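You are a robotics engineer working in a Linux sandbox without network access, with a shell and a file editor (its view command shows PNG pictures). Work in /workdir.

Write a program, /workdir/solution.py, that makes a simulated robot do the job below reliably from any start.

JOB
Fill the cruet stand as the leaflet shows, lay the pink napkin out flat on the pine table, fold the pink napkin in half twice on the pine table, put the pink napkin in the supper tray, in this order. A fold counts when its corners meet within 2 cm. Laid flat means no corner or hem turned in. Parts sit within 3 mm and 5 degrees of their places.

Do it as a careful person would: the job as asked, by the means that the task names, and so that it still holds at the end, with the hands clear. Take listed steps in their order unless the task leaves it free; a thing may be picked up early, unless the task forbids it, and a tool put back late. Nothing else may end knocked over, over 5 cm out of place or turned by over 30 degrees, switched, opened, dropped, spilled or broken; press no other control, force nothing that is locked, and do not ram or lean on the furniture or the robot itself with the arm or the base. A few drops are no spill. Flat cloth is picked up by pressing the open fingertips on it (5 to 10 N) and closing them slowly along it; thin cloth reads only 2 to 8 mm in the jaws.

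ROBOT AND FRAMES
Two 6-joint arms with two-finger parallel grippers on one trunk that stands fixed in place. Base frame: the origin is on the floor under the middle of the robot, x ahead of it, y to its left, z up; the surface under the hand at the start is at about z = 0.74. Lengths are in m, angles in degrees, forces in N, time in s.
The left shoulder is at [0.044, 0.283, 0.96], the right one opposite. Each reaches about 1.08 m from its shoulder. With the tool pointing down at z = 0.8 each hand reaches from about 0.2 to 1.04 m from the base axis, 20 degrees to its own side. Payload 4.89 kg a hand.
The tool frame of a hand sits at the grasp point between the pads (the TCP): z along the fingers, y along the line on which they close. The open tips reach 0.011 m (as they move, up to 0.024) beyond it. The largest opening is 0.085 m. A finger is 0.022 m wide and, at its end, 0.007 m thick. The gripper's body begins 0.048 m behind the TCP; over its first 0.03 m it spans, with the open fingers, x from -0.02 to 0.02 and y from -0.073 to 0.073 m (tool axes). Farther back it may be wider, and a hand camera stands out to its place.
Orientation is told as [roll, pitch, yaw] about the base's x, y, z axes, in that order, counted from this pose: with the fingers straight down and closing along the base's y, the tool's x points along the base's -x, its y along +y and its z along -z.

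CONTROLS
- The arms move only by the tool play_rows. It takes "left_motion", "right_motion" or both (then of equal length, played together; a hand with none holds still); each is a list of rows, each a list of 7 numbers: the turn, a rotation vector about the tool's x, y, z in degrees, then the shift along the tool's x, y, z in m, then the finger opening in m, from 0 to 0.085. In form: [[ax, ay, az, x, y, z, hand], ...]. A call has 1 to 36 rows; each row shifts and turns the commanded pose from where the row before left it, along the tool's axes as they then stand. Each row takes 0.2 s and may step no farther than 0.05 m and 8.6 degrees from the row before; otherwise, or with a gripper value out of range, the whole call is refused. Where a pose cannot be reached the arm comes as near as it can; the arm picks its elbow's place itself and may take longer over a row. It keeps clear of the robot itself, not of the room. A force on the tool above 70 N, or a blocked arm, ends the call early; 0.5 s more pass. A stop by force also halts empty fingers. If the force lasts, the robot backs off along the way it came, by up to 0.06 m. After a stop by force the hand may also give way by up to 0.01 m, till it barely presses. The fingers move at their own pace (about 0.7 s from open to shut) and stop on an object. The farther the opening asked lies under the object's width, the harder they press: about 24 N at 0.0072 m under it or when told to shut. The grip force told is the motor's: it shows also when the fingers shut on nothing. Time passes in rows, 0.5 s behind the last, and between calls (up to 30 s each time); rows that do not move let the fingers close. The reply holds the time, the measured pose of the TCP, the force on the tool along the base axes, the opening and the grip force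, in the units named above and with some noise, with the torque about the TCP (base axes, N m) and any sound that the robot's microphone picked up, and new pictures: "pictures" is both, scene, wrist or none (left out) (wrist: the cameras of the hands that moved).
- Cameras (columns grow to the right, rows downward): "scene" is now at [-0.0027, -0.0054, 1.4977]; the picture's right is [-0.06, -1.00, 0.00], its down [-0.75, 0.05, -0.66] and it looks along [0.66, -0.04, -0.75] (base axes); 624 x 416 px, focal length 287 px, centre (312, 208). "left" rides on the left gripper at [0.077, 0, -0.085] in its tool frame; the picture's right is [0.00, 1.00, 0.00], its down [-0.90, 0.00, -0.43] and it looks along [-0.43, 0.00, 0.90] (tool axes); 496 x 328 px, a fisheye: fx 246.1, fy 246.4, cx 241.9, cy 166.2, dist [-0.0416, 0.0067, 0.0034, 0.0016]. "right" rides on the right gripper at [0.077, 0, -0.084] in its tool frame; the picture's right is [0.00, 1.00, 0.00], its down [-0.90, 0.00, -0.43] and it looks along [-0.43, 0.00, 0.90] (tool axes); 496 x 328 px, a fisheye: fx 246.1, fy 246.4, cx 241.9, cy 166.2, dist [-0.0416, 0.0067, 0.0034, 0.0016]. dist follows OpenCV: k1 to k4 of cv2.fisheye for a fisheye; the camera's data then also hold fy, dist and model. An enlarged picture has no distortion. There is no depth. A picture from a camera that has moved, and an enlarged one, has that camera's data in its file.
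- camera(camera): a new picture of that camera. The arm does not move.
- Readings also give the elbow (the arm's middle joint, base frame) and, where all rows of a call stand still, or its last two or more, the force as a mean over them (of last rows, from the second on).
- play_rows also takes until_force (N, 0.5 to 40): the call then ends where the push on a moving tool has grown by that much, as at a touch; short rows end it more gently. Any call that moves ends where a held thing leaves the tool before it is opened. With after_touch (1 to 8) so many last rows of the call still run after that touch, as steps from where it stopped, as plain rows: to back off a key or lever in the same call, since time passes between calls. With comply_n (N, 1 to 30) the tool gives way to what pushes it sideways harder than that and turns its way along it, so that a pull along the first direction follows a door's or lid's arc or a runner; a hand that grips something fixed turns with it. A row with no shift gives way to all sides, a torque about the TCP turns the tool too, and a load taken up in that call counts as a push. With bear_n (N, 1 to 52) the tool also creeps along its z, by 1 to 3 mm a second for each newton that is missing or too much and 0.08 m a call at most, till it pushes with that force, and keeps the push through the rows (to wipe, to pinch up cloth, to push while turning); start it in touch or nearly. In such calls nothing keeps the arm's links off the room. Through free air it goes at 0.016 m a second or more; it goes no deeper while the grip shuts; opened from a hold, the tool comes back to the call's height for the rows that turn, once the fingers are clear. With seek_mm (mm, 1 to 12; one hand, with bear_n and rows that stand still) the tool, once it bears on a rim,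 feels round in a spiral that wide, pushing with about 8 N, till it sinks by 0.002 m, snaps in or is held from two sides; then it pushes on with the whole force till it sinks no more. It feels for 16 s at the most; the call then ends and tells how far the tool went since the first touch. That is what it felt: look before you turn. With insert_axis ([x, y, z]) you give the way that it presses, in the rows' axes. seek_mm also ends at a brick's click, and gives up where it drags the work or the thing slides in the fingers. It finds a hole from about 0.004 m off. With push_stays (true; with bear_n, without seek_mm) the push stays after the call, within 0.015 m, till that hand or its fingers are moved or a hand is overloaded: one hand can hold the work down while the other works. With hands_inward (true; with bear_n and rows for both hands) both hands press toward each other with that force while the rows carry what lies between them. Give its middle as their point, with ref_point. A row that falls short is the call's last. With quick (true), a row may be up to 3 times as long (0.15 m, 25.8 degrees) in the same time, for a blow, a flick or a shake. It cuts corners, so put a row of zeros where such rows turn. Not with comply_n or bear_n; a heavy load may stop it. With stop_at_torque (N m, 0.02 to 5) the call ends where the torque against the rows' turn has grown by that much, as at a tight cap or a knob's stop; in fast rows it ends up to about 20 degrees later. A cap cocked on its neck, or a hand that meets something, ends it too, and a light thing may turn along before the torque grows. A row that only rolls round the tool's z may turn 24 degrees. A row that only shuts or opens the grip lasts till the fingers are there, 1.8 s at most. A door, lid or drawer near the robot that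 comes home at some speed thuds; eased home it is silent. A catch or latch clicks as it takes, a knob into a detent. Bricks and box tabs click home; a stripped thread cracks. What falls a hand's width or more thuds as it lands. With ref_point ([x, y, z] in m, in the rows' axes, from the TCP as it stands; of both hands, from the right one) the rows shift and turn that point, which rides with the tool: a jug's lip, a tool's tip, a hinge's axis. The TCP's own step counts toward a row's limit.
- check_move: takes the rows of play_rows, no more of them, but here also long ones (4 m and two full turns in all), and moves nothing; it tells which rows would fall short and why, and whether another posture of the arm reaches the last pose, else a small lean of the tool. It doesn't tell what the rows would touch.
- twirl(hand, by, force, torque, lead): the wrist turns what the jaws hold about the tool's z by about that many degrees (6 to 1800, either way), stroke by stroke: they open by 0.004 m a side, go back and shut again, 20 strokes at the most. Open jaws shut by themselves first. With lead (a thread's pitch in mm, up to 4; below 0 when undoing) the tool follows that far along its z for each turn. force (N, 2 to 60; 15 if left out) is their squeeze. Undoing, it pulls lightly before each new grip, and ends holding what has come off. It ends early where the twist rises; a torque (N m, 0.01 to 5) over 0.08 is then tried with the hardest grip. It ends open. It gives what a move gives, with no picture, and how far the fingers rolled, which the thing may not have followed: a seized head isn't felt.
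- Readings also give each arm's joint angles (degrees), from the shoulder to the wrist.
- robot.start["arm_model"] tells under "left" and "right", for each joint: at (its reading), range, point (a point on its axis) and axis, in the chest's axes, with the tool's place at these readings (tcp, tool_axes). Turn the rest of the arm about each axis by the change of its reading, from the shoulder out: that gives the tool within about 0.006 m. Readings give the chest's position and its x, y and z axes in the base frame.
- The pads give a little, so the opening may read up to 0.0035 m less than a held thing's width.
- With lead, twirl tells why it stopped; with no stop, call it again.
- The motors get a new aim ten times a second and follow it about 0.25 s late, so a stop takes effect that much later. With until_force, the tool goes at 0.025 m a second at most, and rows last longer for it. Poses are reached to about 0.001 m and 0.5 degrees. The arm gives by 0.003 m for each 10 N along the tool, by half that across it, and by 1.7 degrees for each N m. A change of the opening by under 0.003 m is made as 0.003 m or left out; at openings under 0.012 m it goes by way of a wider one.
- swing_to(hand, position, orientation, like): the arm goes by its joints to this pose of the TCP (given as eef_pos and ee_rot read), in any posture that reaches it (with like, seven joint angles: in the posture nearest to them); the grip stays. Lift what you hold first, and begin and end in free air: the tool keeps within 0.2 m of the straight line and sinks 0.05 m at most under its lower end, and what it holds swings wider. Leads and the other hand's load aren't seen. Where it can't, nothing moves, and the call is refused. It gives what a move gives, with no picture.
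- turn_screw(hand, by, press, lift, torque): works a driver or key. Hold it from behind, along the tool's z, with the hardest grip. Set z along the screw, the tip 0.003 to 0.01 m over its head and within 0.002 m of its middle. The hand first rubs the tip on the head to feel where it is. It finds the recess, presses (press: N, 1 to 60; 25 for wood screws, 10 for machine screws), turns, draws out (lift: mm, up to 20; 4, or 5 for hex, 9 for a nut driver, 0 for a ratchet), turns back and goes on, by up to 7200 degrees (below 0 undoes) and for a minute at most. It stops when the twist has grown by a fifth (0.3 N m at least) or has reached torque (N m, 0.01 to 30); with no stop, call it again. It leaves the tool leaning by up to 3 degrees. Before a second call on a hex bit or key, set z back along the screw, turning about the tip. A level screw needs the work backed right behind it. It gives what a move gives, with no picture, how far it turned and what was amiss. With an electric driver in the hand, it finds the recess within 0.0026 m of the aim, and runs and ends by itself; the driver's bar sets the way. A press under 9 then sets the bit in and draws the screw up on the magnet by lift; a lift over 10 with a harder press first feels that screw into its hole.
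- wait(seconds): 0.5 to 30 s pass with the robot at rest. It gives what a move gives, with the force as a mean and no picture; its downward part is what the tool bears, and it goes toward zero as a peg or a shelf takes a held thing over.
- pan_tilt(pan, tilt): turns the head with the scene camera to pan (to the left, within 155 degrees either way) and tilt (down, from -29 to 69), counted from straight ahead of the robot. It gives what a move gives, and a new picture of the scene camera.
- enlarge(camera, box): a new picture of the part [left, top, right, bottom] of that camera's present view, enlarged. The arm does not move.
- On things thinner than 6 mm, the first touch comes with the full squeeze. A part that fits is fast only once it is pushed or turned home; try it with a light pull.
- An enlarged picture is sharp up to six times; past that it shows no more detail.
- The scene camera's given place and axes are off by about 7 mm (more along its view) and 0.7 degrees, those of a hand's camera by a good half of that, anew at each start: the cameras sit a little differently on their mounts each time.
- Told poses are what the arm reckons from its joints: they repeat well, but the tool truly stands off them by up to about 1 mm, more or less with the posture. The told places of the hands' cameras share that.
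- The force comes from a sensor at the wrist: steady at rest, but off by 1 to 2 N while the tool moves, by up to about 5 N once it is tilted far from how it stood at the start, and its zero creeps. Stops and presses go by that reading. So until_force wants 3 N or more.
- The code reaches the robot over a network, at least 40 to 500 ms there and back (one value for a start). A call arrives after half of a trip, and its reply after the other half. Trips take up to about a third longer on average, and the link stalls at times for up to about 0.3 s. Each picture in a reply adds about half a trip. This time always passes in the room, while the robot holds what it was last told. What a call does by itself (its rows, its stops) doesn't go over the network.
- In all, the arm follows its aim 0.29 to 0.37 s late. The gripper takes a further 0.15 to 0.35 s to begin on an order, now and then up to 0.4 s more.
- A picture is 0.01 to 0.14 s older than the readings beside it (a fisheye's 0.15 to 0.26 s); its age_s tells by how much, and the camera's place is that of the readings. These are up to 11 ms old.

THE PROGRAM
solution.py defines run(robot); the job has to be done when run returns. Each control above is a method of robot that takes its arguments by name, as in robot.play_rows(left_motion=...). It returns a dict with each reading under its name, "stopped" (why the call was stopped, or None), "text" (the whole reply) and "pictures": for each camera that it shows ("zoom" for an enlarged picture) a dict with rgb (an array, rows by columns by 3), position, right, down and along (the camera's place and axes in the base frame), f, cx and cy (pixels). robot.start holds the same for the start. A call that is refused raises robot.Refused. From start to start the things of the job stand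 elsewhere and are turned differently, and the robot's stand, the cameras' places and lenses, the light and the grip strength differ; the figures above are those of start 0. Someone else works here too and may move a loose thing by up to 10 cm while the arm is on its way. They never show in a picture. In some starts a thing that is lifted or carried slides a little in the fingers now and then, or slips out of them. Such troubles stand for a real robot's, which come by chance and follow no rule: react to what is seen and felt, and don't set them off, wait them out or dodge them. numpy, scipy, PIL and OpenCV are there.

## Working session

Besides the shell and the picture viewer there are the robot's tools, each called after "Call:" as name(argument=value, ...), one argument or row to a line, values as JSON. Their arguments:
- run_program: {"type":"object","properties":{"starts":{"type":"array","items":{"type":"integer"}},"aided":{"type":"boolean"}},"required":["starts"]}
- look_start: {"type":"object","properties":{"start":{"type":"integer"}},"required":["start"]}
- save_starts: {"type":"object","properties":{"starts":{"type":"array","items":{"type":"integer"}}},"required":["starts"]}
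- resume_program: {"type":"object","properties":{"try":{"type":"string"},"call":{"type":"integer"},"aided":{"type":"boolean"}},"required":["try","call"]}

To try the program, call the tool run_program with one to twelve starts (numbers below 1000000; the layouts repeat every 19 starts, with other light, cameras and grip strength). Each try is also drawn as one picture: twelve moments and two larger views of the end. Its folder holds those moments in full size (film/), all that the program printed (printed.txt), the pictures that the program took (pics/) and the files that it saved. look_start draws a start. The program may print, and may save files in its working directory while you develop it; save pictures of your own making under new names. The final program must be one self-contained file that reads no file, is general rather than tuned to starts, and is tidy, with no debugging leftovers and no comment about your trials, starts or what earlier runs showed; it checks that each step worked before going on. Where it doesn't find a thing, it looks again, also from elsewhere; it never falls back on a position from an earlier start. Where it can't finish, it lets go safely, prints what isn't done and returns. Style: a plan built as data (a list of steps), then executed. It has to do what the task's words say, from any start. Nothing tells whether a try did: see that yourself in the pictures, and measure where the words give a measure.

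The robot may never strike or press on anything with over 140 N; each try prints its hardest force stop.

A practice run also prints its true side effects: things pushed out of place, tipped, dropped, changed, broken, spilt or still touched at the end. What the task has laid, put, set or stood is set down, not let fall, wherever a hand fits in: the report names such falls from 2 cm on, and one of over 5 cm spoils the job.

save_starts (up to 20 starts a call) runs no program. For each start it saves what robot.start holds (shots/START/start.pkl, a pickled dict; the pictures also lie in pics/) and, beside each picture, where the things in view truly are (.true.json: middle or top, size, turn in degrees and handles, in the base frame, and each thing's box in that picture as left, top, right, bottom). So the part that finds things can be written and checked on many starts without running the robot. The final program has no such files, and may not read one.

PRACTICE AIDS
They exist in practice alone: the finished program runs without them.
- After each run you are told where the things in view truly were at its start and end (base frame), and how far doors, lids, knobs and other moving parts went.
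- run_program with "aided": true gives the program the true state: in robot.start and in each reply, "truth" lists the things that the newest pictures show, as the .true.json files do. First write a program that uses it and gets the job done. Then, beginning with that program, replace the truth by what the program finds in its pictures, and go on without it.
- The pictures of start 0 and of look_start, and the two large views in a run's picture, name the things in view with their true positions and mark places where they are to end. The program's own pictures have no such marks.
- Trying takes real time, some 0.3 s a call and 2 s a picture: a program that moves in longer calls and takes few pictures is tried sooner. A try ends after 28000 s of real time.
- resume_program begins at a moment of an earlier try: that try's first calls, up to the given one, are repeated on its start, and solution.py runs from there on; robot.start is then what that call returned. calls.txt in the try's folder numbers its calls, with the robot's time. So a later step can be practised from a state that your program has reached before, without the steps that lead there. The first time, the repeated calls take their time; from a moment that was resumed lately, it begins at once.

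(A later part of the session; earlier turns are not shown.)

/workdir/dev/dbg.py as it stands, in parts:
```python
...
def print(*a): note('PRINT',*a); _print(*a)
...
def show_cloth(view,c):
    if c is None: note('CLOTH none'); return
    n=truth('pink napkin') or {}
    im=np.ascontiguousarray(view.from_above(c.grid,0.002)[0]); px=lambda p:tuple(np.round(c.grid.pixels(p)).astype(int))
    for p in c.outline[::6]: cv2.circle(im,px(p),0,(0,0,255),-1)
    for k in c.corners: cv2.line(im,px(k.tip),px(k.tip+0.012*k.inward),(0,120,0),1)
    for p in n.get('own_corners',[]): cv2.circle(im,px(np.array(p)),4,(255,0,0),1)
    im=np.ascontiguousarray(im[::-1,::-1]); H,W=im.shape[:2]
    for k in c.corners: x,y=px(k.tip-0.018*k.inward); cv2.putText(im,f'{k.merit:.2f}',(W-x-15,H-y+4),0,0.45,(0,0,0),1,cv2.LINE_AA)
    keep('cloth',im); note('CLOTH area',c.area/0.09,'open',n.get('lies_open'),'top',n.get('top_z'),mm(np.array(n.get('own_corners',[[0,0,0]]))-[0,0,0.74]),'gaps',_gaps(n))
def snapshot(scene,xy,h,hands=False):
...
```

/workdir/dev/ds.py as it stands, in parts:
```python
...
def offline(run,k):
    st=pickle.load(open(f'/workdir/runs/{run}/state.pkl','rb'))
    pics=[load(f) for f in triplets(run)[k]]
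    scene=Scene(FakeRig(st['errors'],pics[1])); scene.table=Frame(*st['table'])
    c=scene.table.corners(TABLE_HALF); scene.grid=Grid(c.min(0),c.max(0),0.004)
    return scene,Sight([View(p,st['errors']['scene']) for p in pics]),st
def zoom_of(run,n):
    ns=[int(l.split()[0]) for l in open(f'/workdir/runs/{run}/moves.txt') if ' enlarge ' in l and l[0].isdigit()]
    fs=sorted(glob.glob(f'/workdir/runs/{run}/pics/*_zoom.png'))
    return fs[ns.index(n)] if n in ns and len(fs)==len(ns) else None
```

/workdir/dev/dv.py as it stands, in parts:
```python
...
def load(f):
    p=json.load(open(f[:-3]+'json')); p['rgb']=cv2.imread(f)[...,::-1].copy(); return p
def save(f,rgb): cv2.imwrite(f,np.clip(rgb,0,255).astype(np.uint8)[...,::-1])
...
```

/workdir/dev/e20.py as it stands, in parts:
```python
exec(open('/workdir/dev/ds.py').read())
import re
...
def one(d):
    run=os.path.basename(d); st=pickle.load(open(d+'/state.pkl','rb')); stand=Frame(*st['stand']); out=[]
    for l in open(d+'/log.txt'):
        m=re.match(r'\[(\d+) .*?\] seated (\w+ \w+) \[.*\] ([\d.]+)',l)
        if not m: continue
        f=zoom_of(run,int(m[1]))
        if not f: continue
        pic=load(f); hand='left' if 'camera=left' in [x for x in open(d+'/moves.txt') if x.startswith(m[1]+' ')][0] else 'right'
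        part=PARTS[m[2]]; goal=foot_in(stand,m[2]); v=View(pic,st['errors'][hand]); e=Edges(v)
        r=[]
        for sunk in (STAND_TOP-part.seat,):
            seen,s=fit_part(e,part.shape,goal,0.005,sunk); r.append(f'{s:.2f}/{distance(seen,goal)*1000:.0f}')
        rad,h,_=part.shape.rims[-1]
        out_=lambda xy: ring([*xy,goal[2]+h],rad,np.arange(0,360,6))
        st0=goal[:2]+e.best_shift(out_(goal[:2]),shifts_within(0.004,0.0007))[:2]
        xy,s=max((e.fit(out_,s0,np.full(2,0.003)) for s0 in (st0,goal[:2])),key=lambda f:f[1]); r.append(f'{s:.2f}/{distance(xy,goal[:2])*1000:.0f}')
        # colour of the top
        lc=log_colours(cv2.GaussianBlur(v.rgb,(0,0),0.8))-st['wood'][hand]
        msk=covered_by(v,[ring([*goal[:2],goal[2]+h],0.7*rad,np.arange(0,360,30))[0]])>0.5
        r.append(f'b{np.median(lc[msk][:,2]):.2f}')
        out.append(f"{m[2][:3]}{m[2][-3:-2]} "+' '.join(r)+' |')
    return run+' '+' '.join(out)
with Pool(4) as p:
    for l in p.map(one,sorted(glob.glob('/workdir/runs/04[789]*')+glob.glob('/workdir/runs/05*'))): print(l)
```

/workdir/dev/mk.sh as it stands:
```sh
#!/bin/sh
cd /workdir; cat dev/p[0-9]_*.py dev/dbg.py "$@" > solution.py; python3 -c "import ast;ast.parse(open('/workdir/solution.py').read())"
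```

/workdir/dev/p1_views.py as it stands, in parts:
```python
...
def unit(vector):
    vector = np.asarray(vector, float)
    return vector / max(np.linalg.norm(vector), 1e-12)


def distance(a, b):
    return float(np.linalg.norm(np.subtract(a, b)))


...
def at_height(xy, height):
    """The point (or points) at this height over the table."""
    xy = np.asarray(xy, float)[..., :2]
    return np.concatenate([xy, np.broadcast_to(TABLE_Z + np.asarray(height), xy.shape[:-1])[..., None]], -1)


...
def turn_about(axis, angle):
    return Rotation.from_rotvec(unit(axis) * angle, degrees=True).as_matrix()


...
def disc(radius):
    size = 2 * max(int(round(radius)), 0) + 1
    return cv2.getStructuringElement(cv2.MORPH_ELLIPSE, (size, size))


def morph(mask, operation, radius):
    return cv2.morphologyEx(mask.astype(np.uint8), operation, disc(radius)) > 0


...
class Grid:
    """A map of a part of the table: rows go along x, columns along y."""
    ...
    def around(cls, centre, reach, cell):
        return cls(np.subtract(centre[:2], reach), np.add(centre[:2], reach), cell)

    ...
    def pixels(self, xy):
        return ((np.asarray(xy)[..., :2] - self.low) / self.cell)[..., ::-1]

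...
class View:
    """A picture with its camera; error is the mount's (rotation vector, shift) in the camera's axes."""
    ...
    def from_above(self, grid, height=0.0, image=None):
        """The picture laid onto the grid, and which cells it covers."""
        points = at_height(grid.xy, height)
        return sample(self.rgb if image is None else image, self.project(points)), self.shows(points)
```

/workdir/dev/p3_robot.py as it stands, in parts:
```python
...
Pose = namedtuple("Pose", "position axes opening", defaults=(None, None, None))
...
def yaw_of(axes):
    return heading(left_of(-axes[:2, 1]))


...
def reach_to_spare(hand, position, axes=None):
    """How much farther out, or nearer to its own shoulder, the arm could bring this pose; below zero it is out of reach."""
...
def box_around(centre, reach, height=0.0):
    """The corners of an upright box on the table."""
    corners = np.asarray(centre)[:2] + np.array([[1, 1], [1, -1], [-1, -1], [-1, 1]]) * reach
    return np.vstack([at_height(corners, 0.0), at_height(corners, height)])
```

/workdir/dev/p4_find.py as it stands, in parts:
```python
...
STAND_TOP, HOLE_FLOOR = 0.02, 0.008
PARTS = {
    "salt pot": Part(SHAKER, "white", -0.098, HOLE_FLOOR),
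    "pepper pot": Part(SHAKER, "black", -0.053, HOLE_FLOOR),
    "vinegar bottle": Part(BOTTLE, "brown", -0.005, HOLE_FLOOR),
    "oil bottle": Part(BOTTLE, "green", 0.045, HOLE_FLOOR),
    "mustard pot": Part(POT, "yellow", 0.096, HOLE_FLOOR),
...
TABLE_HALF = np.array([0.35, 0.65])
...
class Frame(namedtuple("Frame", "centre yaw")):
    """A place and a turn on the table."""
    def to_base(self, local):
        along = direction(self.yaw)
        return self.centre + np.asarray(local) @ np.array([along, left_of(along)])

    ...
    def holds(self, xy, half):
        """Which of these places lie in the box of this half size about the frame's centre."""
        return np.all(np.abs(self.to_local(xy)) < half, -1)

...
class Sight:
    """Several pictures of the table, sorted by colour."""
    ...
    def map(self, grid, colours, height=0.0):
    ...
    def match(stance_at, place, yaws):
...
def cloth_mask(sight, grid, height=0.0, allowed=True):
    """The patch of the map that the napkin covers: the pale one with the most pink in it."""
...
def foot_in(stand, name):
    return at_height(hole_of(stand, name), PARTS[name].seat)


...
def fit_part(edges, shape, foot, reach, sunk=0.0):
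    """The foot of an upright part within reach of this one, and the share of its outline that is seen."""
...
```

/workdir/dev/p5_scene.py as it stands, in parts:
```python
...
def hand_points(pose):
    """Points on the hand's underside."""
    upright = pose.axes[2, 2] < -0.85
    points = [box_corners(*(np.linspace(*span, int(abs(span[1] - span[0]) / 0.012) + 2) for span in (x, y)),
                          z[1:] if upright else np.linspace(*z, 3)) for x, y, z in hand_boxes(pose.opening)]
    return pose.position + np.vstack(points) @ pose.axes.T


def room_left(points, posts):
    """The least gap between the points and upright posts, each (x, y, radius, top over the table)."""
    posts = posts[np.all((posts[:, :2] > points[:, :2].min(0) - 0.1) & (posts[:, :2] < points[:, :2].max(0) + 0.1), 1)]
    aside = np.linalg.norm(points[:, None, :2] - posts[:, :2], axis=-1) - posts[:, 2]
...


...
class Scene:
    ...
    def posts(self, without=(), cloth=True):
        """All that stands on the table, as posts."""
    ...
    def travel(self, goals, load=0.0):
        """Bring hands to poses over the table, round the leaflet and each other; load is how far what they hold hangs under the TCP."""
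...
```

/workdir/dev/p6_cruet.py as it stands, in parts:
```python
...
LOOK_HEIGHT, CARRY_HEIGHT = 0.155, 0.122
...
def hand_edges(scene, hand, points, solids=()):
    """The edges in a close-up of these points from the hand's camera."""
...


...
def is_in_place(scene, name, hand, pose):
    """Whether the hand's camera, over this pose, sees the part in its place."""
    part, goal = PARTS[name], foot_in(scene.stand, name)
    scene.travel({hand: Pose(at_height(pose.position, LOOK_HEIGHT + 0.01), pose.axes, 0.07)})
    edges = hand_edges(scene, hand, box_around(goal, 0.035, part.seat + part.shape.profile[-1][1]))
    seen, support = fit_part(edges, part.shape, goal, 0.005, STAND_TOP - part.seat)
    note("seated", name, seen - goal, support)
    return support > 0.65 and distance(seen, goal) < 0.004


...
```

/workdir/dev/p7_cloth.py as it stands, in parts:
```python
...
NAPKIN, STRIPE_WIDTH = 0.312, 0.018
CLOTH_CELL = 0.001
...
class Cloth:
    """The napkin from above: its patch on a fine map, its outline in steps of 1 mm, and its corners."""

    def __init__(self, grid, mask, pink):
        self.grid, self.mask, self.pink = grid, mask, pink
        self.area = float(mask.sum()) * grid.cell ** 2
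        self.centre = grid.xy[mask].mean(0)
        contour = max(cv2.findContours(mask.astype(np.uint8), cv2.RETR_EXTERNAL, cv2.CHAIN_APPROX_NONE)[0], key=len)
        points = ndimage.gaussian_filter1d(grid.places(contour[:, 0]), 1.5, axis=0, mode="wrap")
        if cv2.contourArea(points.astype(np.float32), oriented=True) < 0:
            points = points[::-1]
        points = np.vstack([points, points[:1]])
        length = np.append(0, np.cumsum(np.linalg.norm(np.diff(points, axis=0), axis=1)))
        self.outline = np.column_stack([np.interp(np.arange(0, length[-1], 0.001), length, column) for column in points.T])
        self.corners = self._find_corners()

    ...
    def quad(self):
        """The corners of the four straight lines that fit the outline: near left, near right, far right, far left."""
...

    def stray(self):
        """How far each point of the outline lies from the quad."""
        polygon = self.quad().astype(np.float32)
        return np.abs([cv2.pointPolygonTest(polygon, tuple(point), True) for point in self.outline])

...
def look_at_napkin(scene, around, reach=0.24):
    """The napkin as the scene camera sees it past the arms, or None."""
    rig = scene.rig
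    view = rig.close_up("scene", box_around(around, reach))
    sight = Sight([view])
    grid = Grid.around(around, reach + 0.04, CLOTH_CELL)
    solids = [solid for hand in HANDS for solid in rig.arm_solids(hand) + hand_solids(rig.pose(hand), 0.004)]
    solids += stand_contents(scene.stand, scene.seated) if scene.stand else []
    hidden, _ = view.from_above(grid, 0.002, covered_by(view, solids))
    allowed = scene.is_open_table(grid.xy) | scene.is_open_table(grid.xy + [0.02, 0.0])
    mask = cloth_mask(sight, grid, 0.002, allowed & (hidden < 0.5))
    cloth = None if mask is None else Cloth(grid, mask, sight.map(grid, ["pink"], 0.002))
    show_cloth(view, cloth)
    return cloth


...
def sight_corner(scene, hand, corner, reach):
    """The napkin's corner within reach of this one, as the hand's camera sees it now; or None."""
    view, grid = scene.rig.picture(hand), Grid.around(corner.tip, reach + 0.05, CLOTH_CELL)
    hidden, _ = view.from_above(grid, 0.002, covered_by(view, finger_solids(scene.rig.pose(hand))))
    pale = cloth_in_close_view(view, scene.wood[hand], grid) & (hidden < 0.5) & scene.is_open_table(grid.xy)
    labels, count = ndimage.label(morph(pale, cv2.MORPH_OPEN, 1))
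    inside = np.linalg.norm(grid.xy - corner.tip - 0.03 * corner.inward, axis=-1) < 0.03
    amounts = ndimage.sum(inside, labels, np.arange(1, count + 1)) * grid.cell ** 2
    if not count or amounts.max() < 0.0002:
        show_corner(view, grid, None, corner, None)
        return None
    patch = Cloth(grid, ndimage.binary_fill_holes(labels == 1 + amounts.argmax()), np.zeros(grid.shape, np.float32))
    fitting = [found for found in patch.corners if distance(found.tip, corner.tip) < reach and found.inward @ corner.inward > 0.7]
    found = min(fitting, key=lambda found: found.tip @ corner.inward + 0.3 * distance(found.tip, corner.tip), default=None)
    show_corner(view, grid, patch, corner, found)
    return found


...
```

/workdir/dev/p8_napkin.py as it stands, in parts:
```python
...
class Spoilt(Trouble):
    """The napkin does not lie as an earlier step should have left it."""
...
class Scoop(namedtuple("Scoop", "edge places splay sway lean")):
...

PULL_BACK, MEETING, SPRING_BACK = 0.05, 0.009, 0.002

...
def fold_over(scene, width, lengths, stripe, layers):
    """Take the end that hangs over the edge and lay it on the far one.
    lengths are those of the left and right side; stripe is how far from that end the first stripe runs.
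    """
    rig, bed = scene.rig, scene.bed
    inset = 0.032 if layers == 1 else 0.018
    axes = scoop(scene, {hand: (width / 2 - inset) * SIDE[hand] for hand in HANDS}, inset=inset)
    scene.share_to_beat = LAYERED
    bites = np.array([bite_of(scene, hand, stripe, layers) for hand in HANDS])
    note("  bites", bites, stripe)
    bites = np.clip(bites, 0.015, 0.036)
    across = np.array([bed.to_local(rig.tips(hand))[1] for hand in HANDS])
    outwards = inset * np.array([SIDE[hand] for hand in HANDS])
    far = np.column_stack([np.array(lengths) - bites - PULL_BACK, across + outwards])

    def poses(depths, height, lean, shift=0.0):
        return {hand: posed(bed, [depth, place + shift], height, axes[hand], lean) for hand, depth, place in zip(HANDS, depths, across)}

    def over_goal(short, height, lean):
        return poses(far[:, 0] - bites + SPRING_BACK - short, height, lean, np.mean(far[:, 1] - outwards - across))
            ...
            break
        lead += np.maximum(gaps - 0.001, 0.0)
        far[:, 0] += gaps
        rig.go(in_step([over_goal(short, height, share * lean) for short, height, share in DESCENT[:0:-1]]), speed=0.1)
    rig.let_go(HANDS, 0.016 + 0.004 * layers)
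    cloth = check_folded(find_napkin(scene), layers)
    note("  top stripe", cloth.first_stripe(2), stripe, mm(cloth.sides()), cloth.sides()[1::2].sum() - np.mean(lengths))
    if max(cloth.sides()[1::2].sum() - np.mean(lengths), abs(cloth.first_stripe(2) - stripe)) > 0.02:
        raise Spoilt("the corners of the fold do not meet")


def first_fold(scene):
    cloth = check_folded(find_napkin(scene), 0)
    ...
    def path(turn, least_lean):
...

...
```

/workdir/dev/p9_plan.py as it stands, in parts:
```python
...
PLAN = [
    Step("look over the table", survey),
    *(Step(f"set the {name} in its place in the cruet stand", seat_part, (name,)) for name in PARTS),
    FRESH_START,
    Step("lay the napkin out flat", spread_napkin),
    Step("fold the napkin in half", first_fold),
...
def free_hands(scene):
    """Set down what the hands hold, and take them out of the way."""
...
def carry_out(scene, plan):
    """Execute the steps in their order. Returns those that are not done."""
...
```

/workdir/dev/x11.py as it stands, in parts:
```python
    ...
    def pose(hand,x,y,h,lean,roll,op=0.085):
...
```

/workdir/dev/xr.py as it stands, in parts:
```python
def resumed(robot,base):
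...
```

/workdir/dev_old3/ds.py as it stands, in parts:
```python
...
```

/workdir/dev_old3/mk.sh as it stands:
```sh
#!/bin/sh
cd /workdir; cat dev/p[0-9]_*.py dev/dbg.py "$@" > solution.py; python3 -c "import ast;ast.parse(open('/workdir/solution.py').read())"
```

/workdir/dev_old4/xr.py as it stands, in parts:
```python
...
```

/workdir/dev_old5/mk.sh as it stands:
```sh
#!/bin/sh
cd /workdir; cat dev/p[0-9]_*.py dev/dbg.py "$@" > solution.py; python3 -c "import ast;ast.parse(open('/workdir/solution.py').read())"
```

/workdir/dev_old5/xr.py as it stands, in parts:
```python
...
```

View /workdir/tmp/m.png

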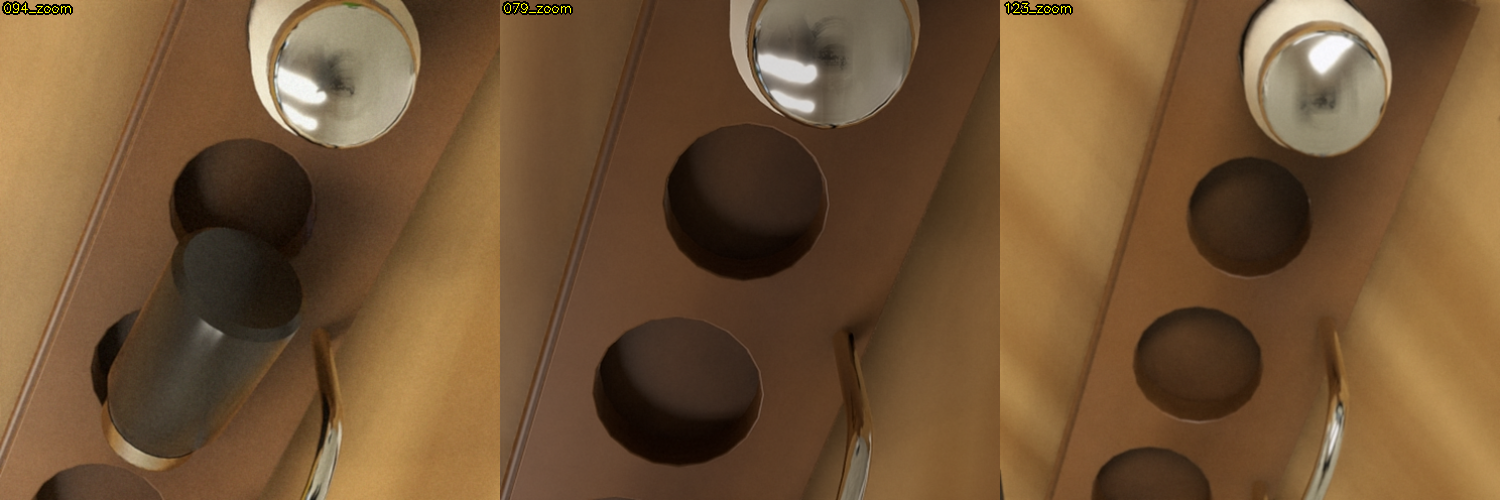

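```bash
cd /workdir; cat > dev/e21.py <<'E'
exec(open('/workdir/dev/ds.py').read())
import re
note=lambda *a:None
ims=[]
for d in sorted(glob.glob('/workdir/runs/04[67]*')+glob.glob('/workdir/runs/05*')):
    run=os.path.basename(d)
    if not os.path.exists(d+'/state.pkl'): continue
    st=pickle.load(open(d+'/state.pkl','rb')); L=open(d+'/log.txt').read().split('\n')
    for i,l in enumerate(L):
        m=re.match(r'\[(\d+) .*?\]   top stripe',l)
        if not m: continue
        f=zoom_of(run,int(m[1]))
        if not f: continue
        cl=[x for x in L[:i] if 'CLOTH area' in x][-1]
        v=View(load(f),st['errors']['scene']); bed=Frame(*st['bed']); grid=Grid.around(bed.to_base([NAPKIN/2,0]),0.28,CLOTH_CELL)
        sight=Sight([v]); table=Frame(*st['table']); mask=cloth_mask(sight,grid,0.002,table.holds(grid.xy,TABLE_HALF))
        c=Cloth(grid,mask,sight.map(grid,['pink'],0.002)); q=c.quad()
        lc,_=v.from_above(grid,0.002,np.log(v.rgb.astype(np.float32)+8))
        shade=cv2.GaussianBlur(lc[...,0]+0.33*(lc[...,0]-lc[...,1]),(0,0),1.0)
        hat=cv2.morphologyEx(shade,cv2.MORPH_BLACKHAT,disc(6))
        gy,gx=np.gradient(shade); g=np.hypot(gx,gy)
        inside=ndimage.distance_transform_edt(mask)*grid.cell
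        r=[]
        for k in (2,3):
            reg=(inside>0.016)&(np.linalg.norm(grid.xy-q[k],axis=-1)<0.06)
            r.append(f'{np.sort(hat[reg])[-15]:.3f}/{np.sort(g[reg])[-15]:.3f}')
        print(run,m[1],r,cl.split('gaps')[1])
        im=v.from_above(grid,0.002)[0]
        for k in (2,3):
            x,y=np.round(grid.pixels(q[k]+0.035*unit(q.mean(0)-q[k]))).astype(int); t=np.ascontiguousarray(cv2.resize(im[y-45:y+45,x-45:x+45][::-1,::-1],None,fx=1.7,fy=1.7)); cv2.putText(t,run[1:3]+'_'+run[9:]+' '+r[k-2],(2,12),0,0.38,(0,0,255),1); ims.append(t)
while len(ims)%12: ims.append(ims[0]*0)
save('/workdir/tmp/m.png',np.vstack([np.hstack(ims[i:i+12]) for i in range(0,len(ims),12)]))
E
python3 dev/e21.py
```

```text
047_start0 274 ['0.018/0.021', '0.028/0.020']  [314, 307, 9, 12, 308, 301]
047_start0 309 ['0.022/0.023', '0.024/0.015']  [8, 2, 7, 6, 11, 6]
047_start1 271 ['0.029/0.020', '0.033/0.013']  [13, 310, 306, 314, 310, 6]
047_start1 306 ['0.022/0.019', '0.034/0.019']  [5, 2, 8, 6, 9, 6]
047_start16 286 ['0.021/0.019', '0.027/0.009']  [7, 310, 304, 314, 308, 7]
047_start16 322 ['0.019/0.019', '0.033/0.019']  [4, 5, 4, 7, 8, 4]
047_start17 284 ['0.006/0.008', '0.007/0.003']  [5, 311, 305, 313, 307, 6]
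047_start17 319 ['0.021/0.009', '0.008/0.013']  [4, 5, 4, 6, 6, 2]
050_start12 334 ['0.032/0.026', '0.035/0.020']  [7, 309, 313, 304, 308, 9]
050_start12 370 ['0.031/0.016', '0.024/0.011']  [5, 8, 4, 5, 6, 8]
050_start2 262 ['0.033/0.019', '0.061/0.019']  [314, 313, 7, 4, 307, 306]
050_start2 298 ['0.019/0.009', '0.018/0.010']  [5, 6, 6, 3, 7, 6]
050_start3 287 ['0.020/0.014', '0.012/0.006']  [310, 313, 6, 10, 309, 312]
050_start3 323 ['0.028/0.017', '0.024/0.016']  [6, 5, 5, 5, 4, 5]
050_start5 268 ['0.018/0.016', '0.025/0.012']  [313, 309, 8, 13, 309, 305]
050_start5 304 ['0.016/0.014', '0.017/0.012']  [6, 3, 7, 7, 8, 5]
050_start6 290 ['0.028/0.024', '0.028/0.022']  [311, 312, 5, 2, 306, 307]
050_start6 326 ['0.015/0.008', '0.018/0.009']  [7, 8, 4, 3, 6, 5]
051_start10 269 ['0.023/0.021', '0.032/0.020']  [311, 311, 5, 7, 310, 310]
051_start10 305 ['0.021/0.019', '0.014/0.018']  [7, 2, 4, 5, 7, 5]
051_start11 254 ['0.029/0.017', '0.043/0.018']  [313, 311, 8, 7, 308, 306]
051_start11 290 ['0.020/0.016', '0.022/0.018']  [6, 3, 6, 6, 6, 4]
051_start4 288 ['0.242/0.081', '0.029/0.011']  [298, 311, 2, 46, 296, 309]
051_start4 332 ['0.018/0.017', '0.013/0.016']  [31, 17, 4, 33, 32, 21]
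051_start7 256 ['0.015/0.020', '0.040/0.023']  [313, 313, 8, 1, 309, 309]
051_start7 292 ['0.021/0.017', '0.020/0.013']  [5, 2, 9, 3, 7, 7]
051_start8 273 ['0.012/0.015', '0.018/0.014']  [313, 310, 8, 4, 307, 304]
051_start8 309 ['0.015/0.015', '0.011/0.013']  [3, 2, 7, 2, 5, 7]
051_start9 266 ['0.025/0.016', '0.026/0.010']  [14, 307, 305, 315, 313, 4]
051_start9 302 ['0.026/0.015', '0.031/0.014']  [6, 2, 5, 9, 8, 5]
```

View /workdir/tmp/m.png

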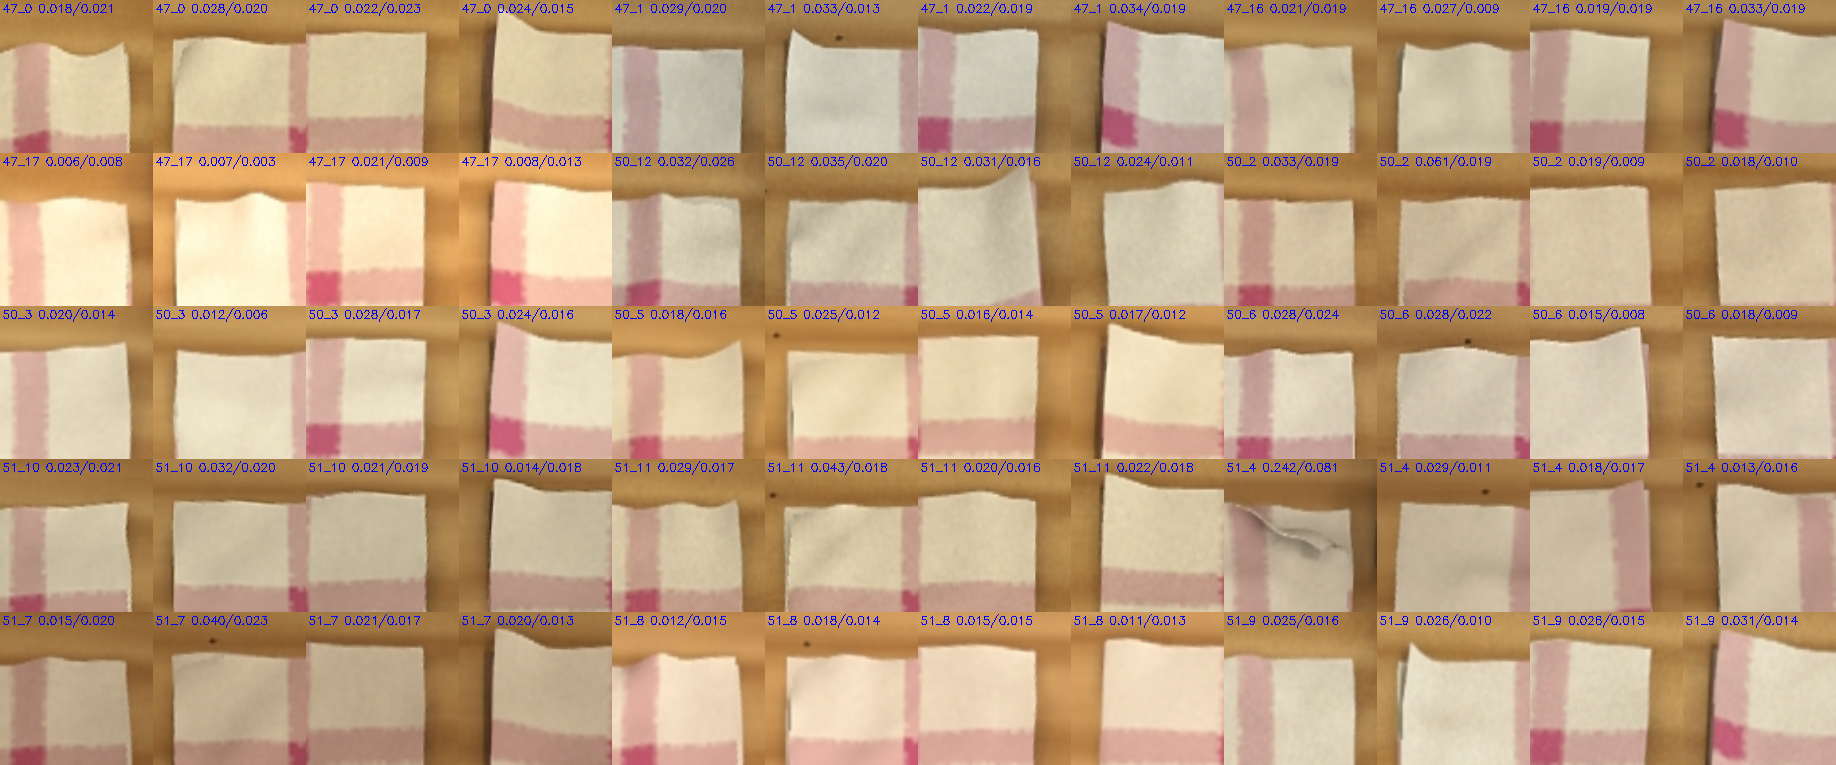

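```bash
cd /workdir; cat dev/p1_views.py | sed -n 1,165p; cat dev/p3_robot.py
```

```text
"""Fill the cruet stand, then spread the napkin, fold it twice and put it in the tray.

The job is the list PLAN at the end of this file. Lengths are in m, angles in degrees and
forces in N, all in the robot's base frame unless a name says otherwise.
"""
import itertools
from collections import Counter, namedtuple

import cv2
import numpy as np
from scipy import ndimage
from scipy.optimize import least_squares
from scipy.spatial.transform import Rotation

TABLE_Z = 0.74
HANDS = ("left", "right")
SIDE = {"left": 1, "right": -1}


# ---------------------------------------------------------------- geometry

def unit(vector):
    vector = np.asarray(vector, float)
    return vector / max(np.linalg.norm(vector), 1e-12)


def distance(a, b):
    return float(np.linalg.norm(np.subtract(a, b)))


def heading(vector):
    return float(np.degrees(np.arctan2(vector[1], vector[0])))


def direction(angle):
    return np.array([np.cos(np.radians(angle)), np.sin(np.radians(angle))])


def left_of(vector):
    return np.array([-vector[1], vector[0]])


def wrap(angle, period=360.0):
    return (angle + period / 2) % period - period / 2


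def at_height(xy, height):
    """The point (or points) at this height over the table."""
    xy = np.asarray(xy, float)[..., :2]
    return np.concatenate([xy, np.broadcast_to(TABLE_Z + np.asarray(height), xy.shape[:-1])[..., None]], -1)


def box_corners(x, y, z):
    return np.array(list(itertools.product(x, y, z)), float)


def turn_about(axis, angle):
    return Rotation.from_rotvec(unit(axis) * angle, degrees=True).as_matrix()


def halfway_between(first, second):
    return first @ Rotation.from_rotvec(Rotation.from_matrix(first.T @ second).as_rotvec() / 2).as_matrix()


def tool_axes(yaw=0.0, pitch=0.0, roll=0.0):
    """The tool's axes as columns; all zero is fingers down, closing along y."""
    return Rotation.from_euler("xyz", [roll, pitch, yaw], degrees=True).as_matrix() @ np.diag([-1.0, 1.0, -1.0])


def disc(radius):
    size = 2 * max(int(round(radius)), 0) + 1
    return cv2.getStructuringElement(cv2.MORPH_ELLIPSE, (size, size))


def morph(mask, operation, radius):
    return cv2.morphologyEx(mask.astype(np.uint8), operation, disc(radius)) > 0


def sample(image, pixels, outside=0):
    """The image's values at pixels (column, row) of any shape."""
    pixels = np.asarray(pixels, np.float32)
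    flat = pixels.reshape(-1, 2)
    padded = np.concatenate([flat, np.zeros((-len(flat) % 1024, 2), np.float32)]).reshape(-1, 1024, 2)
    values = cv2.remap(image, padded, None, cv2.INTER_LINEAR, borderValue=(outside,) * 4)
    return values.reshape(-1, *image.shape[2:])[:len(flat)].reshape(*pixels.shape[:-1], *image.shape[2:])


class Grid:
    """A map of a part of the table: rows go along x, columns along y."""

    def __init__(self, low, high, cell):
        self.low, self.cell = np.asarray(low, float), cell
        self.shape = tuple(np.ceil((np.asarray(high) - self.low) / cell).astype(int))
        self.xy = self.low + np.moveaxis(np.indices(self.shape), 0, -1) * cell

    @classmethod
    def around(cls, centre, reach, cell):
        return cls(np.subtract(centre[:2], reach), np.add(centre[:2], reach), cell)

    @classmethod
    def over(cls, places, cell, border=0.0):
        return cls(places.min(0) - border, places.max(0) + border, cell)

    def pixels(self, xy):
        return ((np.asarray(xy)[..., :2] - self.low) / self.cell)[..., ::-1]

    def places(self, pixels):
        return self.low + np.asarray(pixels, float)[..., ::-1] * self.cell

    def polygon(self, corners):
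        mask = np.zeros(self.shape, np.uint8)
        cv2.fillPoly(mask, [np.round(self.pixels(corners) * 16).astype(np.int32)], 1, shift=4)
        return mask > 0


class View:
    """A picture with its camera; error is the mount's (rotation vector, shift) in the camera's axes."""

    def __init__(self, picture, error=np.zeros(6)):
        self.picture = picture
        self.rgb = np.asarray(picture["rgb"], np.float32)
        told = Rotation.from_matrix(np.column_stack([picture[k] for k in ("right", "down", "along")])).as_matrix()
        self.axes = told @ Rotation.from_rotvec(error[:3]).as_matrix()
        self.position = np.asarray(picture["position"], float) + told @ error[3:]
        self.focal = np.array([picture["f"], picture.get("fy") or picture["f"]], float)
        self.centre = np.array([picture["cx"], picture["cy"]], float) - 0.5
        self.fisheye = picture["dist"] if picture.get("model") == "fisheye" else None
        self.size = np.array(self.rgb.shape[1::-1])

    def _bend(self, angle):
        return angle * (1 + sum(k * angle ** (2 * i + 2) for i, k in enumerate(self.fisheye)))

    def project(self, points):
        local = (np.asarray(points, float) - self.position) @ self.axes
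        if self.fisheye is None:
            return self.centre + self.focal * local[..., :2] / np.maximum(local[..., 2:], 1e-4)
        aside = np.maximum(np.linalg.norm(local[..., :2], axis=-1, keepdims=True), 1e-9)
        angle = np.arctan2(aside, local[..., 2:])
        return self.centre + self.focal * local[..., :2] / aside * self._bend(angle)

    def rays(self, pixels):
        flat = (np.asarray(pixels, float) - self.centre) / self.focal
        if self.fisheye is not None:
            bent = np.maximum(np.linalg.norm(flat, axis=-1, keepdims=True), 1e-9)
            angles = np.linspace(0, 1.5, 600)
            flat = flat / bent * np.tan(np.interp(bent, self._bend(angles), angles))
        return np.concatenate([flat, np.ones_like(flat[..., :1])], -1) @ self.axes.T

    def on_level(self, pixels, height=0.0):
        """Where the pixels' rays meet the level at this height over the table."""
        rays = self.rays(pixels)
        reach = (TABLE_Z + height - self.position[2]) / np.minimum(rays[..., 2:], -1e-3)
        return (self.position + rays * reach)[..., :2]

    def shows(self, points, margin=2):
        pixels = self.project(points)
        inside = np.all((pixels >= margin) & (pixels <= self.size - 1 - margin), -1)
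        if self.fisheye is not None:
            inside &= np.linalg.norm((pixels - self.centre) / self.focal, axis=-1) < 0.95
        return inside

    def from_above(self, grid, height=0.0, image=None):
        """The picture laid onto the grid, and which cells it covers."""
        points = at_height(grid.xy, height)
        return sample(self.rgb if image is None else image, self.project(points)), self.shows(points)


# ---------------------------------------------------------------- the robot

class Trouble(Exception):
    """A step did not go as meant; the caller looks again and tries anew."""


Pose = namedtuple("Pose", "position axes opening", defaults=(None, None, None))

ROW_TIME, ROWS_PER_CALL, ROW_SHIFT, ROW_TURN = 0.2, 36, 0.048, 8.3
WIDE_OPEN = 0.085
LOAD_GONE = "the held thing left the tool"
ARM_LENGTH, WRIST_LENGTH, WRIST_AHEAD, WRIST_ASIDE, SHOULDER_ROOM = 0.817, 0.242, 0.1, 0.133, 0.277


def completed(pose, before):
    """The pose with the fields that it leaves open taken from the one before."""
    return Pose(*(old if new is None else new for old, new in zip(before, pose)))


def in_step(stations):
    """Each hand's list of poses, from a list that tells where the hands are together."""
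    return {hand: [station[hand] for station in stations] for hand in stations[0]}


def row_between(before, after):
    turn = Rotation.from_matrix(before.axes.T @ after.axes).as_rotvec(degrees=True)
    shift = before.axes.T @ (after.position - before.position)
    return [round(float(value), 6) for value in (*turn, *shift, after.opening)]


def fingertip(opening):
    """How far the fingertips reach beyond the TCP."""
    return float(np.interp(opening, [0.0, 0.02, 0.04, 0.06, 0.085], [0.0245, 0.024, 0.022, 0.0185, 0.011]))


def yaw_of(axes):
    return heading(left_of(-axes[:2, 1]))


def raised(pose, height):
    return pose._replace(position=pose.position + [0, 0, height])


def drawn_back(pose):
    return pose._replace(position=pose.position - 0.034 * pose.axes[:, 2])


def reach_to_spare(hand, position, axes=None):
    """How much farther out, or nearer to its own shoulder, the arm could bring this pose; below zero it is out of reach."""
    fingers = np.array([0.0, 0.0, -1.0]) if axes is None else axes[:, 2]
    cramped = distance((position - WRIST_LENGTH * fingers)[:2], [0.044, 0.42 * SIDE[hand]]) - SHOULDER_ROOM
    wrist = np.asarray(position) - (WRIST_LENGTH - 0.1) * fingers - [0.06, 0.42 * SIDE[hand], 0.96]
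    out = np.sqrt(max(wrist[:2] @ wrist[:2] - WRIST_ASIDE ** 2, 0.0))
    lean = np.arcsin(np.clip(fingers[:2] @ unit(wrist[:2]), -1, 1))
    out -= WRIST_AHEAD * np.cos(lean) + 0.1 * np.sin(lean)
    up = wrist[2] + 0.1 * np.cos(lean) - WRIST_AHEAD * np.sin(lean)
    return min(ARM_LENGTH - float(np.hypot(out, up)), cramped)


def twist_to_spare(hand, position, yaw):
    """How much farther from this yaw the wrist could turn the hand, with the fingers down."""
    out = position[:2] - [0.06, 0.42 * SIDE[hand]]
    facing = heading(out) + SIDE[hand] * np.degrees(np.arcsin(min(WRIST_ASIDE / np.linalg.norm(out), 1.0)))
    return min(175 - abs(yaw - facing), 179 - abs(yaw))


class Rig:
    """The arms and cameras, with poses in the base frame and pictures that know their mount errors."""

    def __init__(self, robot):
        self.robot = robot
        self.reading = robot.start
        self.errors = {camera: np.zeros(6) for camera in HANDS + ("scene",)}
        self.aim = {hand: self.pose(hand) for hand in HANDS}
        self.lens = dict(robot.start["pictures"])

    def pose(self, hand):
        roll, pitch, yaw = self.reading[f"{hand}_ee_rot"]
        return Pose(np.array(self.reading[f"{hand}_eef_pos"], float), tool_axes(yaw, pitch, roll),
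                    min(self.width(hand), WIDE_OPEN))

    def tips(self, hand):
        """Where the shut fingertips are aimed."""
        return self.aim[hand].position + self.aim[hand].axes[:, 2] * fingertip(0.0)

    def width(self, hand):
        return float(self.reading[f"{hand}_gripper_width"])

    def arm_solids(self, hand):
        """The arm's links as convex sets of points."""
        model = self.robot.start["arm_model"][hand]
        turn, shift, joints = np.eye(3), np.array(self.reading["chest position"], float), []
        for point, axis, at, now in zip(model["point"], model["axis"], model["at"], self.reading[f"{hand}_joint angles"]):
            joints.append(shift + turn @ point)
            swing = turn_about(axis, now - at)
            shift, turn = joints[-1] - turn @ swing @ point, turn @ swing
        pose = self.pose(hand)
        chain = [joints[3], joints[4], joints[5], pose.position - WRIST_LENGTH * pose.axes[:, 2], pose.position - 0.15 * pose.axes[:, 2]]
        ball = np.array([unit(way) for way in itertools.product((-1, 0, 1), repeat=3) if any(way)]) * 0.07
        return [np.vstack([a + ball, b + ball]) for a, b in zip(chain, chain[1:])]

    def move(self, paths, speed=0.24, rest=0, **options):
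        """Lead each hand through its list of poses (a field left None stays), all hands in step.

        rest adds so many still rows. Returns why the move was stopped, or None.
        """
        aims = {hand: self.aim[hand] for hand in paths}
        steps = []
        for targets in zip(*paths.values()):
            ends = {hand: completed(target, aims[hand]) for hand, target in zip(paths, targets)}
            turns = {hand: Rotation.from_matrix(aims[hand].axes.T @ ends[hand].axes).as_rotvec() for hand in paths}
            count = int(np.ceil(max(
                max(distance(aims[hand].position, ends[hand].position) / min(speed * ROW_TIME, ROW_SHIFT),
                    np.degrees(np.linalg.norm(turns[hand])) / ROW_TURN, 1) for hand in paths) - 1e-6))
            for part in np.arange(1, count + 1) / count:
                steps.append({hand: Pose(aims[hand].position + part * (ends[hand].position - aims[hand].position),
                                         aims[hand].axes @ Rotation.from_rotvec(part * turns[hand]).as_matrix(),
                                         ends[hand].opening) for hand in paths})
            aims = ends
        steps += [aims] * rest
        for first in range(0, len(steps), ROWS_PER_CALL):
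            stopped = self._play(steps[first:first + ROWS_PER_CALL], options)
            if stopped:
                return stopped
        return None

    def _motions(self, steps):
        return {f"{hand}_motion": list(map(row_between, [self.aim[hand], *path], path)) for hand, path in in_step(steps).items()}

    def reaches(self, steps):
        """Whether the robot itself finds that the hands can go through these poses together."""
        return "every row is in reach" in self.robot.check_move(**self._motions(steps))["text"]

    def _play(self, steps, options):
        self.reading = self.robot.play_rows(**self._motions(steps), **options)
        self.aim.update(steps[-1])
        stopped = self.reading["stopped"]
        for hand in steps[0]:
            short = distance(self.pose(hand).position, self.aim[hand].position) > 0.012
            if short and not stopped and "bear_n" not in options:
                stopped = f"the {hand} hand fell short"
        if stopped or "bear_n" in options:
            self.take_bearings(steps[0])
        return stopped

    def take_bearings(self, hands):
        """Reckon the next moves from where these hands are measured to be."""
        for hand in hands:
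            self.aim[hand] = self.pose(hand)._replace(opening=self.aim[hand].opening)

    def go(self, paths, **options):
        """A move that has to reach its end."""
        stopped = self.move(paths, **options)
        if stopped:
            raise Trouble(stopped)

    def persist(self, paths, **options):
        """A move along or up from what is pressed on. The push falling away may stop it, as if a load had gone; it then goes on."""
        stopped = self.move(paths, **options)
        for _ in range(4):
            if stopped and LOAD_GONE in stopped:
                stopped = self.move({hand: path[-1:] for hand, path in paths.items()}, **options)
        if stopped:
            raise Trouble(stopped)

    def settle(self, hands, rest=1):
        """Take out what is left between the aimed and the measured poses of hands in free air."""
        goals = {hand: self.aim[hand] for hand in hands}
        self.take_bearings(hands)
        self.go({hand: [goal] for hand, goal in goals.items()}, rest=rest)

    def grip(self, openings, **options):
        return self.move({hand: [Pose(opening=opening)] for hand, opening in openings.items()}, **options)

    def let_go(self, hands, opening):
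        """Open the fingers and draw them back along their own line."""
        self.grip({hand: opening for hand in hands})
        self.persist({hand: [drawn_back(self.aim[hand])] for hand in hands}, speed=0.06)

    def turn_head(self, pan, tilt):
        self.reading = self.robot.pan_tilt(pan=pan, tilt=tilt)
        self.lens["scene"] = self.reading["pictures"]["scene"]

    def picture(self, camera):
        self.lens[camera] = self.robot.camera(camera=camera)["pictures"][camera]
        return View(self.lens[camera], self.errors[camera])

    def camera_now(self, camera):
        """The camera as it stands now, for aiming; its picture is an old one."""
        lens = dict(self.lens[camera])
        if camera in HANDS:
            start = self.robot.start
            roll, pitch, yaw = start[f"{camera}_ee_rot"]
            pose, lens = self.pose(camera), dict(start["pictures"][camera])
            turn = pose.axes @ tool_axes(yaw, pitch, roll).T
            lens["position"] = pose.position + turn @ np.subtract(lens["position"], start[f"{camera}_eef_pos"])
            lens.update({key: turn @ np.asarray(lens[key]) for key in ("right", "down", "along")})
        return View(lens, self.errors[camera])

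    def close_up(self, camera, points):
        """An enlarged picture that holds these points."""
        view = self.camera_now(camera)
        pixels = view.project(np.reshape(points, (-1, 3)))
        low = np.clip(np.floor(pixels.min(0)) - 2, 0, view.size - 24)
        high = np.clip(np.ceil(pixels.max(0)) + 2, low + 24, view.size)
        reply = self.robot.enlarge(camera=camera, box=[int(value) for value in (*low, *high)])
        return View(reply["pictures"]["zoom"], self.errors[camera])


def box_around(centre, reach, height=0.0):
    """The corners of an upright box on the table."""
    corners = np.asarray(centre)[:2] + np.array([[1, 1], [1, -1], [-1, -1], [-1, 1]]) * reach
    return np.vstack([at_height(corners, 0.0), at_height(corners, height)])
```

```bash
cd /workdir; cp -r dev dev_old6; python3 - <<'E'
import re
def sub(f,a,b):
    s=open(f).read(); assert s.count(a)==1,(f,a,s.count(a)); open(f,'w').write(s.replace(a,b))
sub('dev/p7_cloth.py','''    def __init__(self, grid, mask, pink):
        self.grid, self.mask, self.pink = grid, mask, pink
''','''    def __init__(self, view, grid, mask, pink):
        self.view, self.grid, self.mask, self.pink = view, grid, mask, pink
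''')
sub('dev/p7_cloth.py','Cloth(grid, mask, sight.map(','Cloth(view, grid, mask, sight.map(')
sub('dev/p7_cloth.py','patch = Cloth(grid, ndimage','patch = Cloth(view, grid, ndimage')
sub('dev/p7_cloth.py','''    def stray(self):
''','''    def is_creased_near(self, tip):
        """Whether a dark line runs across this corner, as where the top layer's corner is turned in. The stripes do not count."""
        logs, _ = self.view.from_above(self.grid, 0.002, np.log(self.view.rgb + 8))
        shade = cv2.GaussianBlur(logs[..., 0] + (logs[..., 0] - logs[..., 1]) / 3, (0, 0), 1.0)
        near = morph(self.mask, cv2.MORPH_ERODE, 16) & (np.linalg.norm(self.grid.xy - tip, axis=-1) < 0.06)
        note("  crease", float(np.percentile(cv2.morphologyEx(shade, cv2.MORPH_BLACKHAT, disc(6))[near], 98)))
        return np.percentile(cv2.morphologyEx(shade, cv2.MORPH_BLACKHAT, disc(6))[near], 98) > 0.12

    def stray(self):
''')
sub('dev/p8_napkin.py','''    bites = np.clip(bites, 0.015, 0.036)
''','''    if bites.max() > MOST_BITE:
        raise Spoilt("the napkin's end is doubled in the fingers")
    bites = np.maximum(bites, 0.015)
''')
sub('dev/p8_napkin.py','PULL_BACK, MEETING, SPRING_BACK = 0.05, 0.009, 0.002','PULL_BACK, MEETING, SPRING_BACK, MOST_BITE = 0.05, 0.009, 0.002, 0.039')
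sub('dev/p8_napkin.py','''        raise Spoilt("the corners of the fold do not meet")
''','''        raise Spoilt("the corners of the fold do not meet")
    if any(map(cloth.is_creased_near, cloth.quad()[2:])):
        raise Spoilt("a corner of the fold is turned in")
''')
sub('dev/p6_cruet.py','''    """Whether the hand's camera, over this pose, sees the part in its place."""
    part, goal = PARTS[name], foot_in(scene.stand, name)
    scene.travel({hand: Pose(at_height(pose.position, LOOK_HEIGHT + 0.01), pose.axes, 0.07)})
    edges = hand_edges(scene, hand, box_around(goal, 0.035, part.seat + part.shape.profile[-1][1]))
    seen, support = fit_part(edges, part.shape, goal, 0.005, STAND_TOP - part.seat)
    note("seated", name, seen - goal, support)
    return support > 0.65 and distance(seen, goal) < 0.004
''','''    """Whether the hand's camera sees the part in its place, from over this pose or else from another side."""
    part, goal = PARTS[name], foot_in(scene.stand, name)
    for turn in np.copysign([0, 40, 80], -yaw_of(pose.axes)):
        over = Pose(at_height(pose.position, LOOK_HEIGHT + 0.01), turn_about([0, 0, 1], turn) @ pose.axes, 0.07)
        if turn and min(room_left(hand_points(over), scene.posts()), reach_to_spare(hand, over.position, over.axes)) < 0.012:
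            break
        scene.travel({hand: over})
        edges = hand_edges(scene, hand, box_around(goal, 0.035, part.seat + part.shape.profile[-1][1]))
        seen, support = fit_part(edges, part.shape, goal, 0.005, STAND_TOP - part.seat)
        note("seated", name, seen - goal, support)
        if support > 0.65 and distance(seen, goal) < 0.004:
            return True
    return False
''')
E
cat dev/x12.py; cat dev/x11.py | head -30
```

```text
def put_in_tray(scene):
    rig, bed, hand = scene.rig, scene.bed, "right"
    cloth = find_folded(scene, 2)
    corners = cloth.quad_corners()
    corner = corners[2]
    centre = cloth.quad().mean(0)
    half = distance(centre, corner.tip)
    start = Frame(centre, heading(centre - corner.tip))
    goal = Frame(bed.to_base([half - 0.034, -0.05]), bed.yaw)
    note('turn', start, goal)
    slide(scene, {hand: ([0.0, 0.0], tool_axes(-90), WIDE_OPEN)}, start, goal, None, 0.004)
    gauge(scene, "slid")
    axes = across_edge(hand)
    scoop(scene, {hand: -0.05}, {hand: axes})
    rig.go({hand: [posed(bed, [0.0, -0.05], 0.06, axes, -20), posed(bed, [0.08, -0.05], 0.23, axes, 0)]}, speed=0.12)
    check_held(rig, [hand])
    gauge(scene, "lifted")
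    rig.picture(hand)
    tray = Frame(scene.tray.centre, wrap(scene.tray.yaw, 180) + 45)
    LAY = ((-0.15, 0.225, 0), (-0.11, 0.18, 10), (-0.04, 0.115, 25), (0.03, 0.055, 40), (0.075, 0.016, 40))
    path = [posed(tray, [-along, 0.0], TRAY_FLOOR + height, axes, -lean) for along, height, lean in LAY]
    note([reach_to_spare(hand, p.position, p.axes) for p in path])
    rig.go({hand: [path[0]]}, speed=0.15, rest=3)
    gauge(scene, "hanging")
    rig.go({hand: path[1:3]}, speed=0.07, rest=1)
    gauge(scene, "half")
    rig.go({hand: path[3:]}, speed=0.07, rest=1)
    gauge(scene, "laid")
    let_go(scene, [hand], 0.028)
    scene.park()
    cloth = look_at_napkin(scene, tray.centre)
    cloth.is_folded(2)
def _run(robot):
    scene=resumed(robot,'042_start%d'%START)
    try: put_in_tray(scene)
    except Trouble as t: print(t)
def _run(robot):
    scene=Scene(Rig(robot)); rig=scene.rig; scene.table=Frame(np.array([0.7,0.0]),0.0); scene.wood={}
    def rows(hand,goal):
        a=rig.aim[hand]; turn=Rotation.from_matrix(a.axes.T@goal.axes).as_rotvec(degrees=True); shift=a.axes.T@(goal.position-a.position)
        return [[float(v) for v in (*turn,*shift,goal.opening)]]
    def pose(hand,x,y,h,lean,roll,op=0.085):
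        inward=direction(-lean)*op/2
        return tips_at([x+inward[0],y],h+inward[1],turn_about([0,1,0],lean)@turn_about([1,0,0],-roll*SIDE[hand])@across_edge(hand),op)
    rig.go({h:[pose(h,0.42,0.2*SIDE[h],0.12,0,0)] for h in HANDS})
    first=1
    for edge in (0.35,0.40):
      for mid in (0.0,-0.06,-0.12,-0.18,0.06):
        for half,roll in ((0.137,0),(0.06,0),(0.06,6),(0.06,12)):
            out=[]
            for lean in (-30,-25,-20,-15):
                r=robot.check_move(**{h+'_motion':rows(h,pose(h,edge-0.032,mid+half*SIDE[h],0.06,lean,roll))+[[0,0,0,*map(float,pose(h,0,0,0,lean,roll).axes.T@[0.01,0,-0.09]),0.085]] for h in HANDS})
                if first: note(r); first=0
                t=r['text']; out.append(t)
            note(edge,mid,half,roll,*[t.replace('\n',' ')[:int(_os.environ.get('W',400))] + ' || ' for t in out])
```

```bash
cd /workdir; cat >> dev/xr.py <<'E'
def from_step(scene,words,instead=None):
    global FRESH_START
    k=[s.words for s in PLAN].index(words); state={'skip':True}
    def wrap_(i,s):
        def act(scene,*a):
            if i<k and state['skip']: return
            first=state['skip']; state['skip']=False
            (instead if first and instead else s.action)(scene,*a)
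        return s._replace(action=act)
    plan=[wrap_(i,s) for i,s in enumerate(PLAN)]
    FRESH_START=plan[PLAN.index(FRESH_START)]
    print('undone',[s.words for s in carry_out(scene,plan)]); free_hands(scene)
E
cat > dev/x14.py <<'E'
def _run(robot):
    scene=resumed(robot,'051_start4')
    from_step(scene,'fold the napkin in half',lambda scene: fold_over(scene,0.311,(0.316,0.315),0.078,1))
E
sh dev/mk.sh dev/xr.py dev/x14.py; sed -n '260,268p' runs/051_start4/calls.txt | cut -c1-150
```

```text
260 456.5 s play_rows
261 458.0 s play_rows
262 460.0 s play_rows
263 461.6 s play_rows
264 462.8 s play_rows
265 463.0 s check_move
266 465.6 s play_rows
267 465.8 s camera
268 466.0 s camera
```

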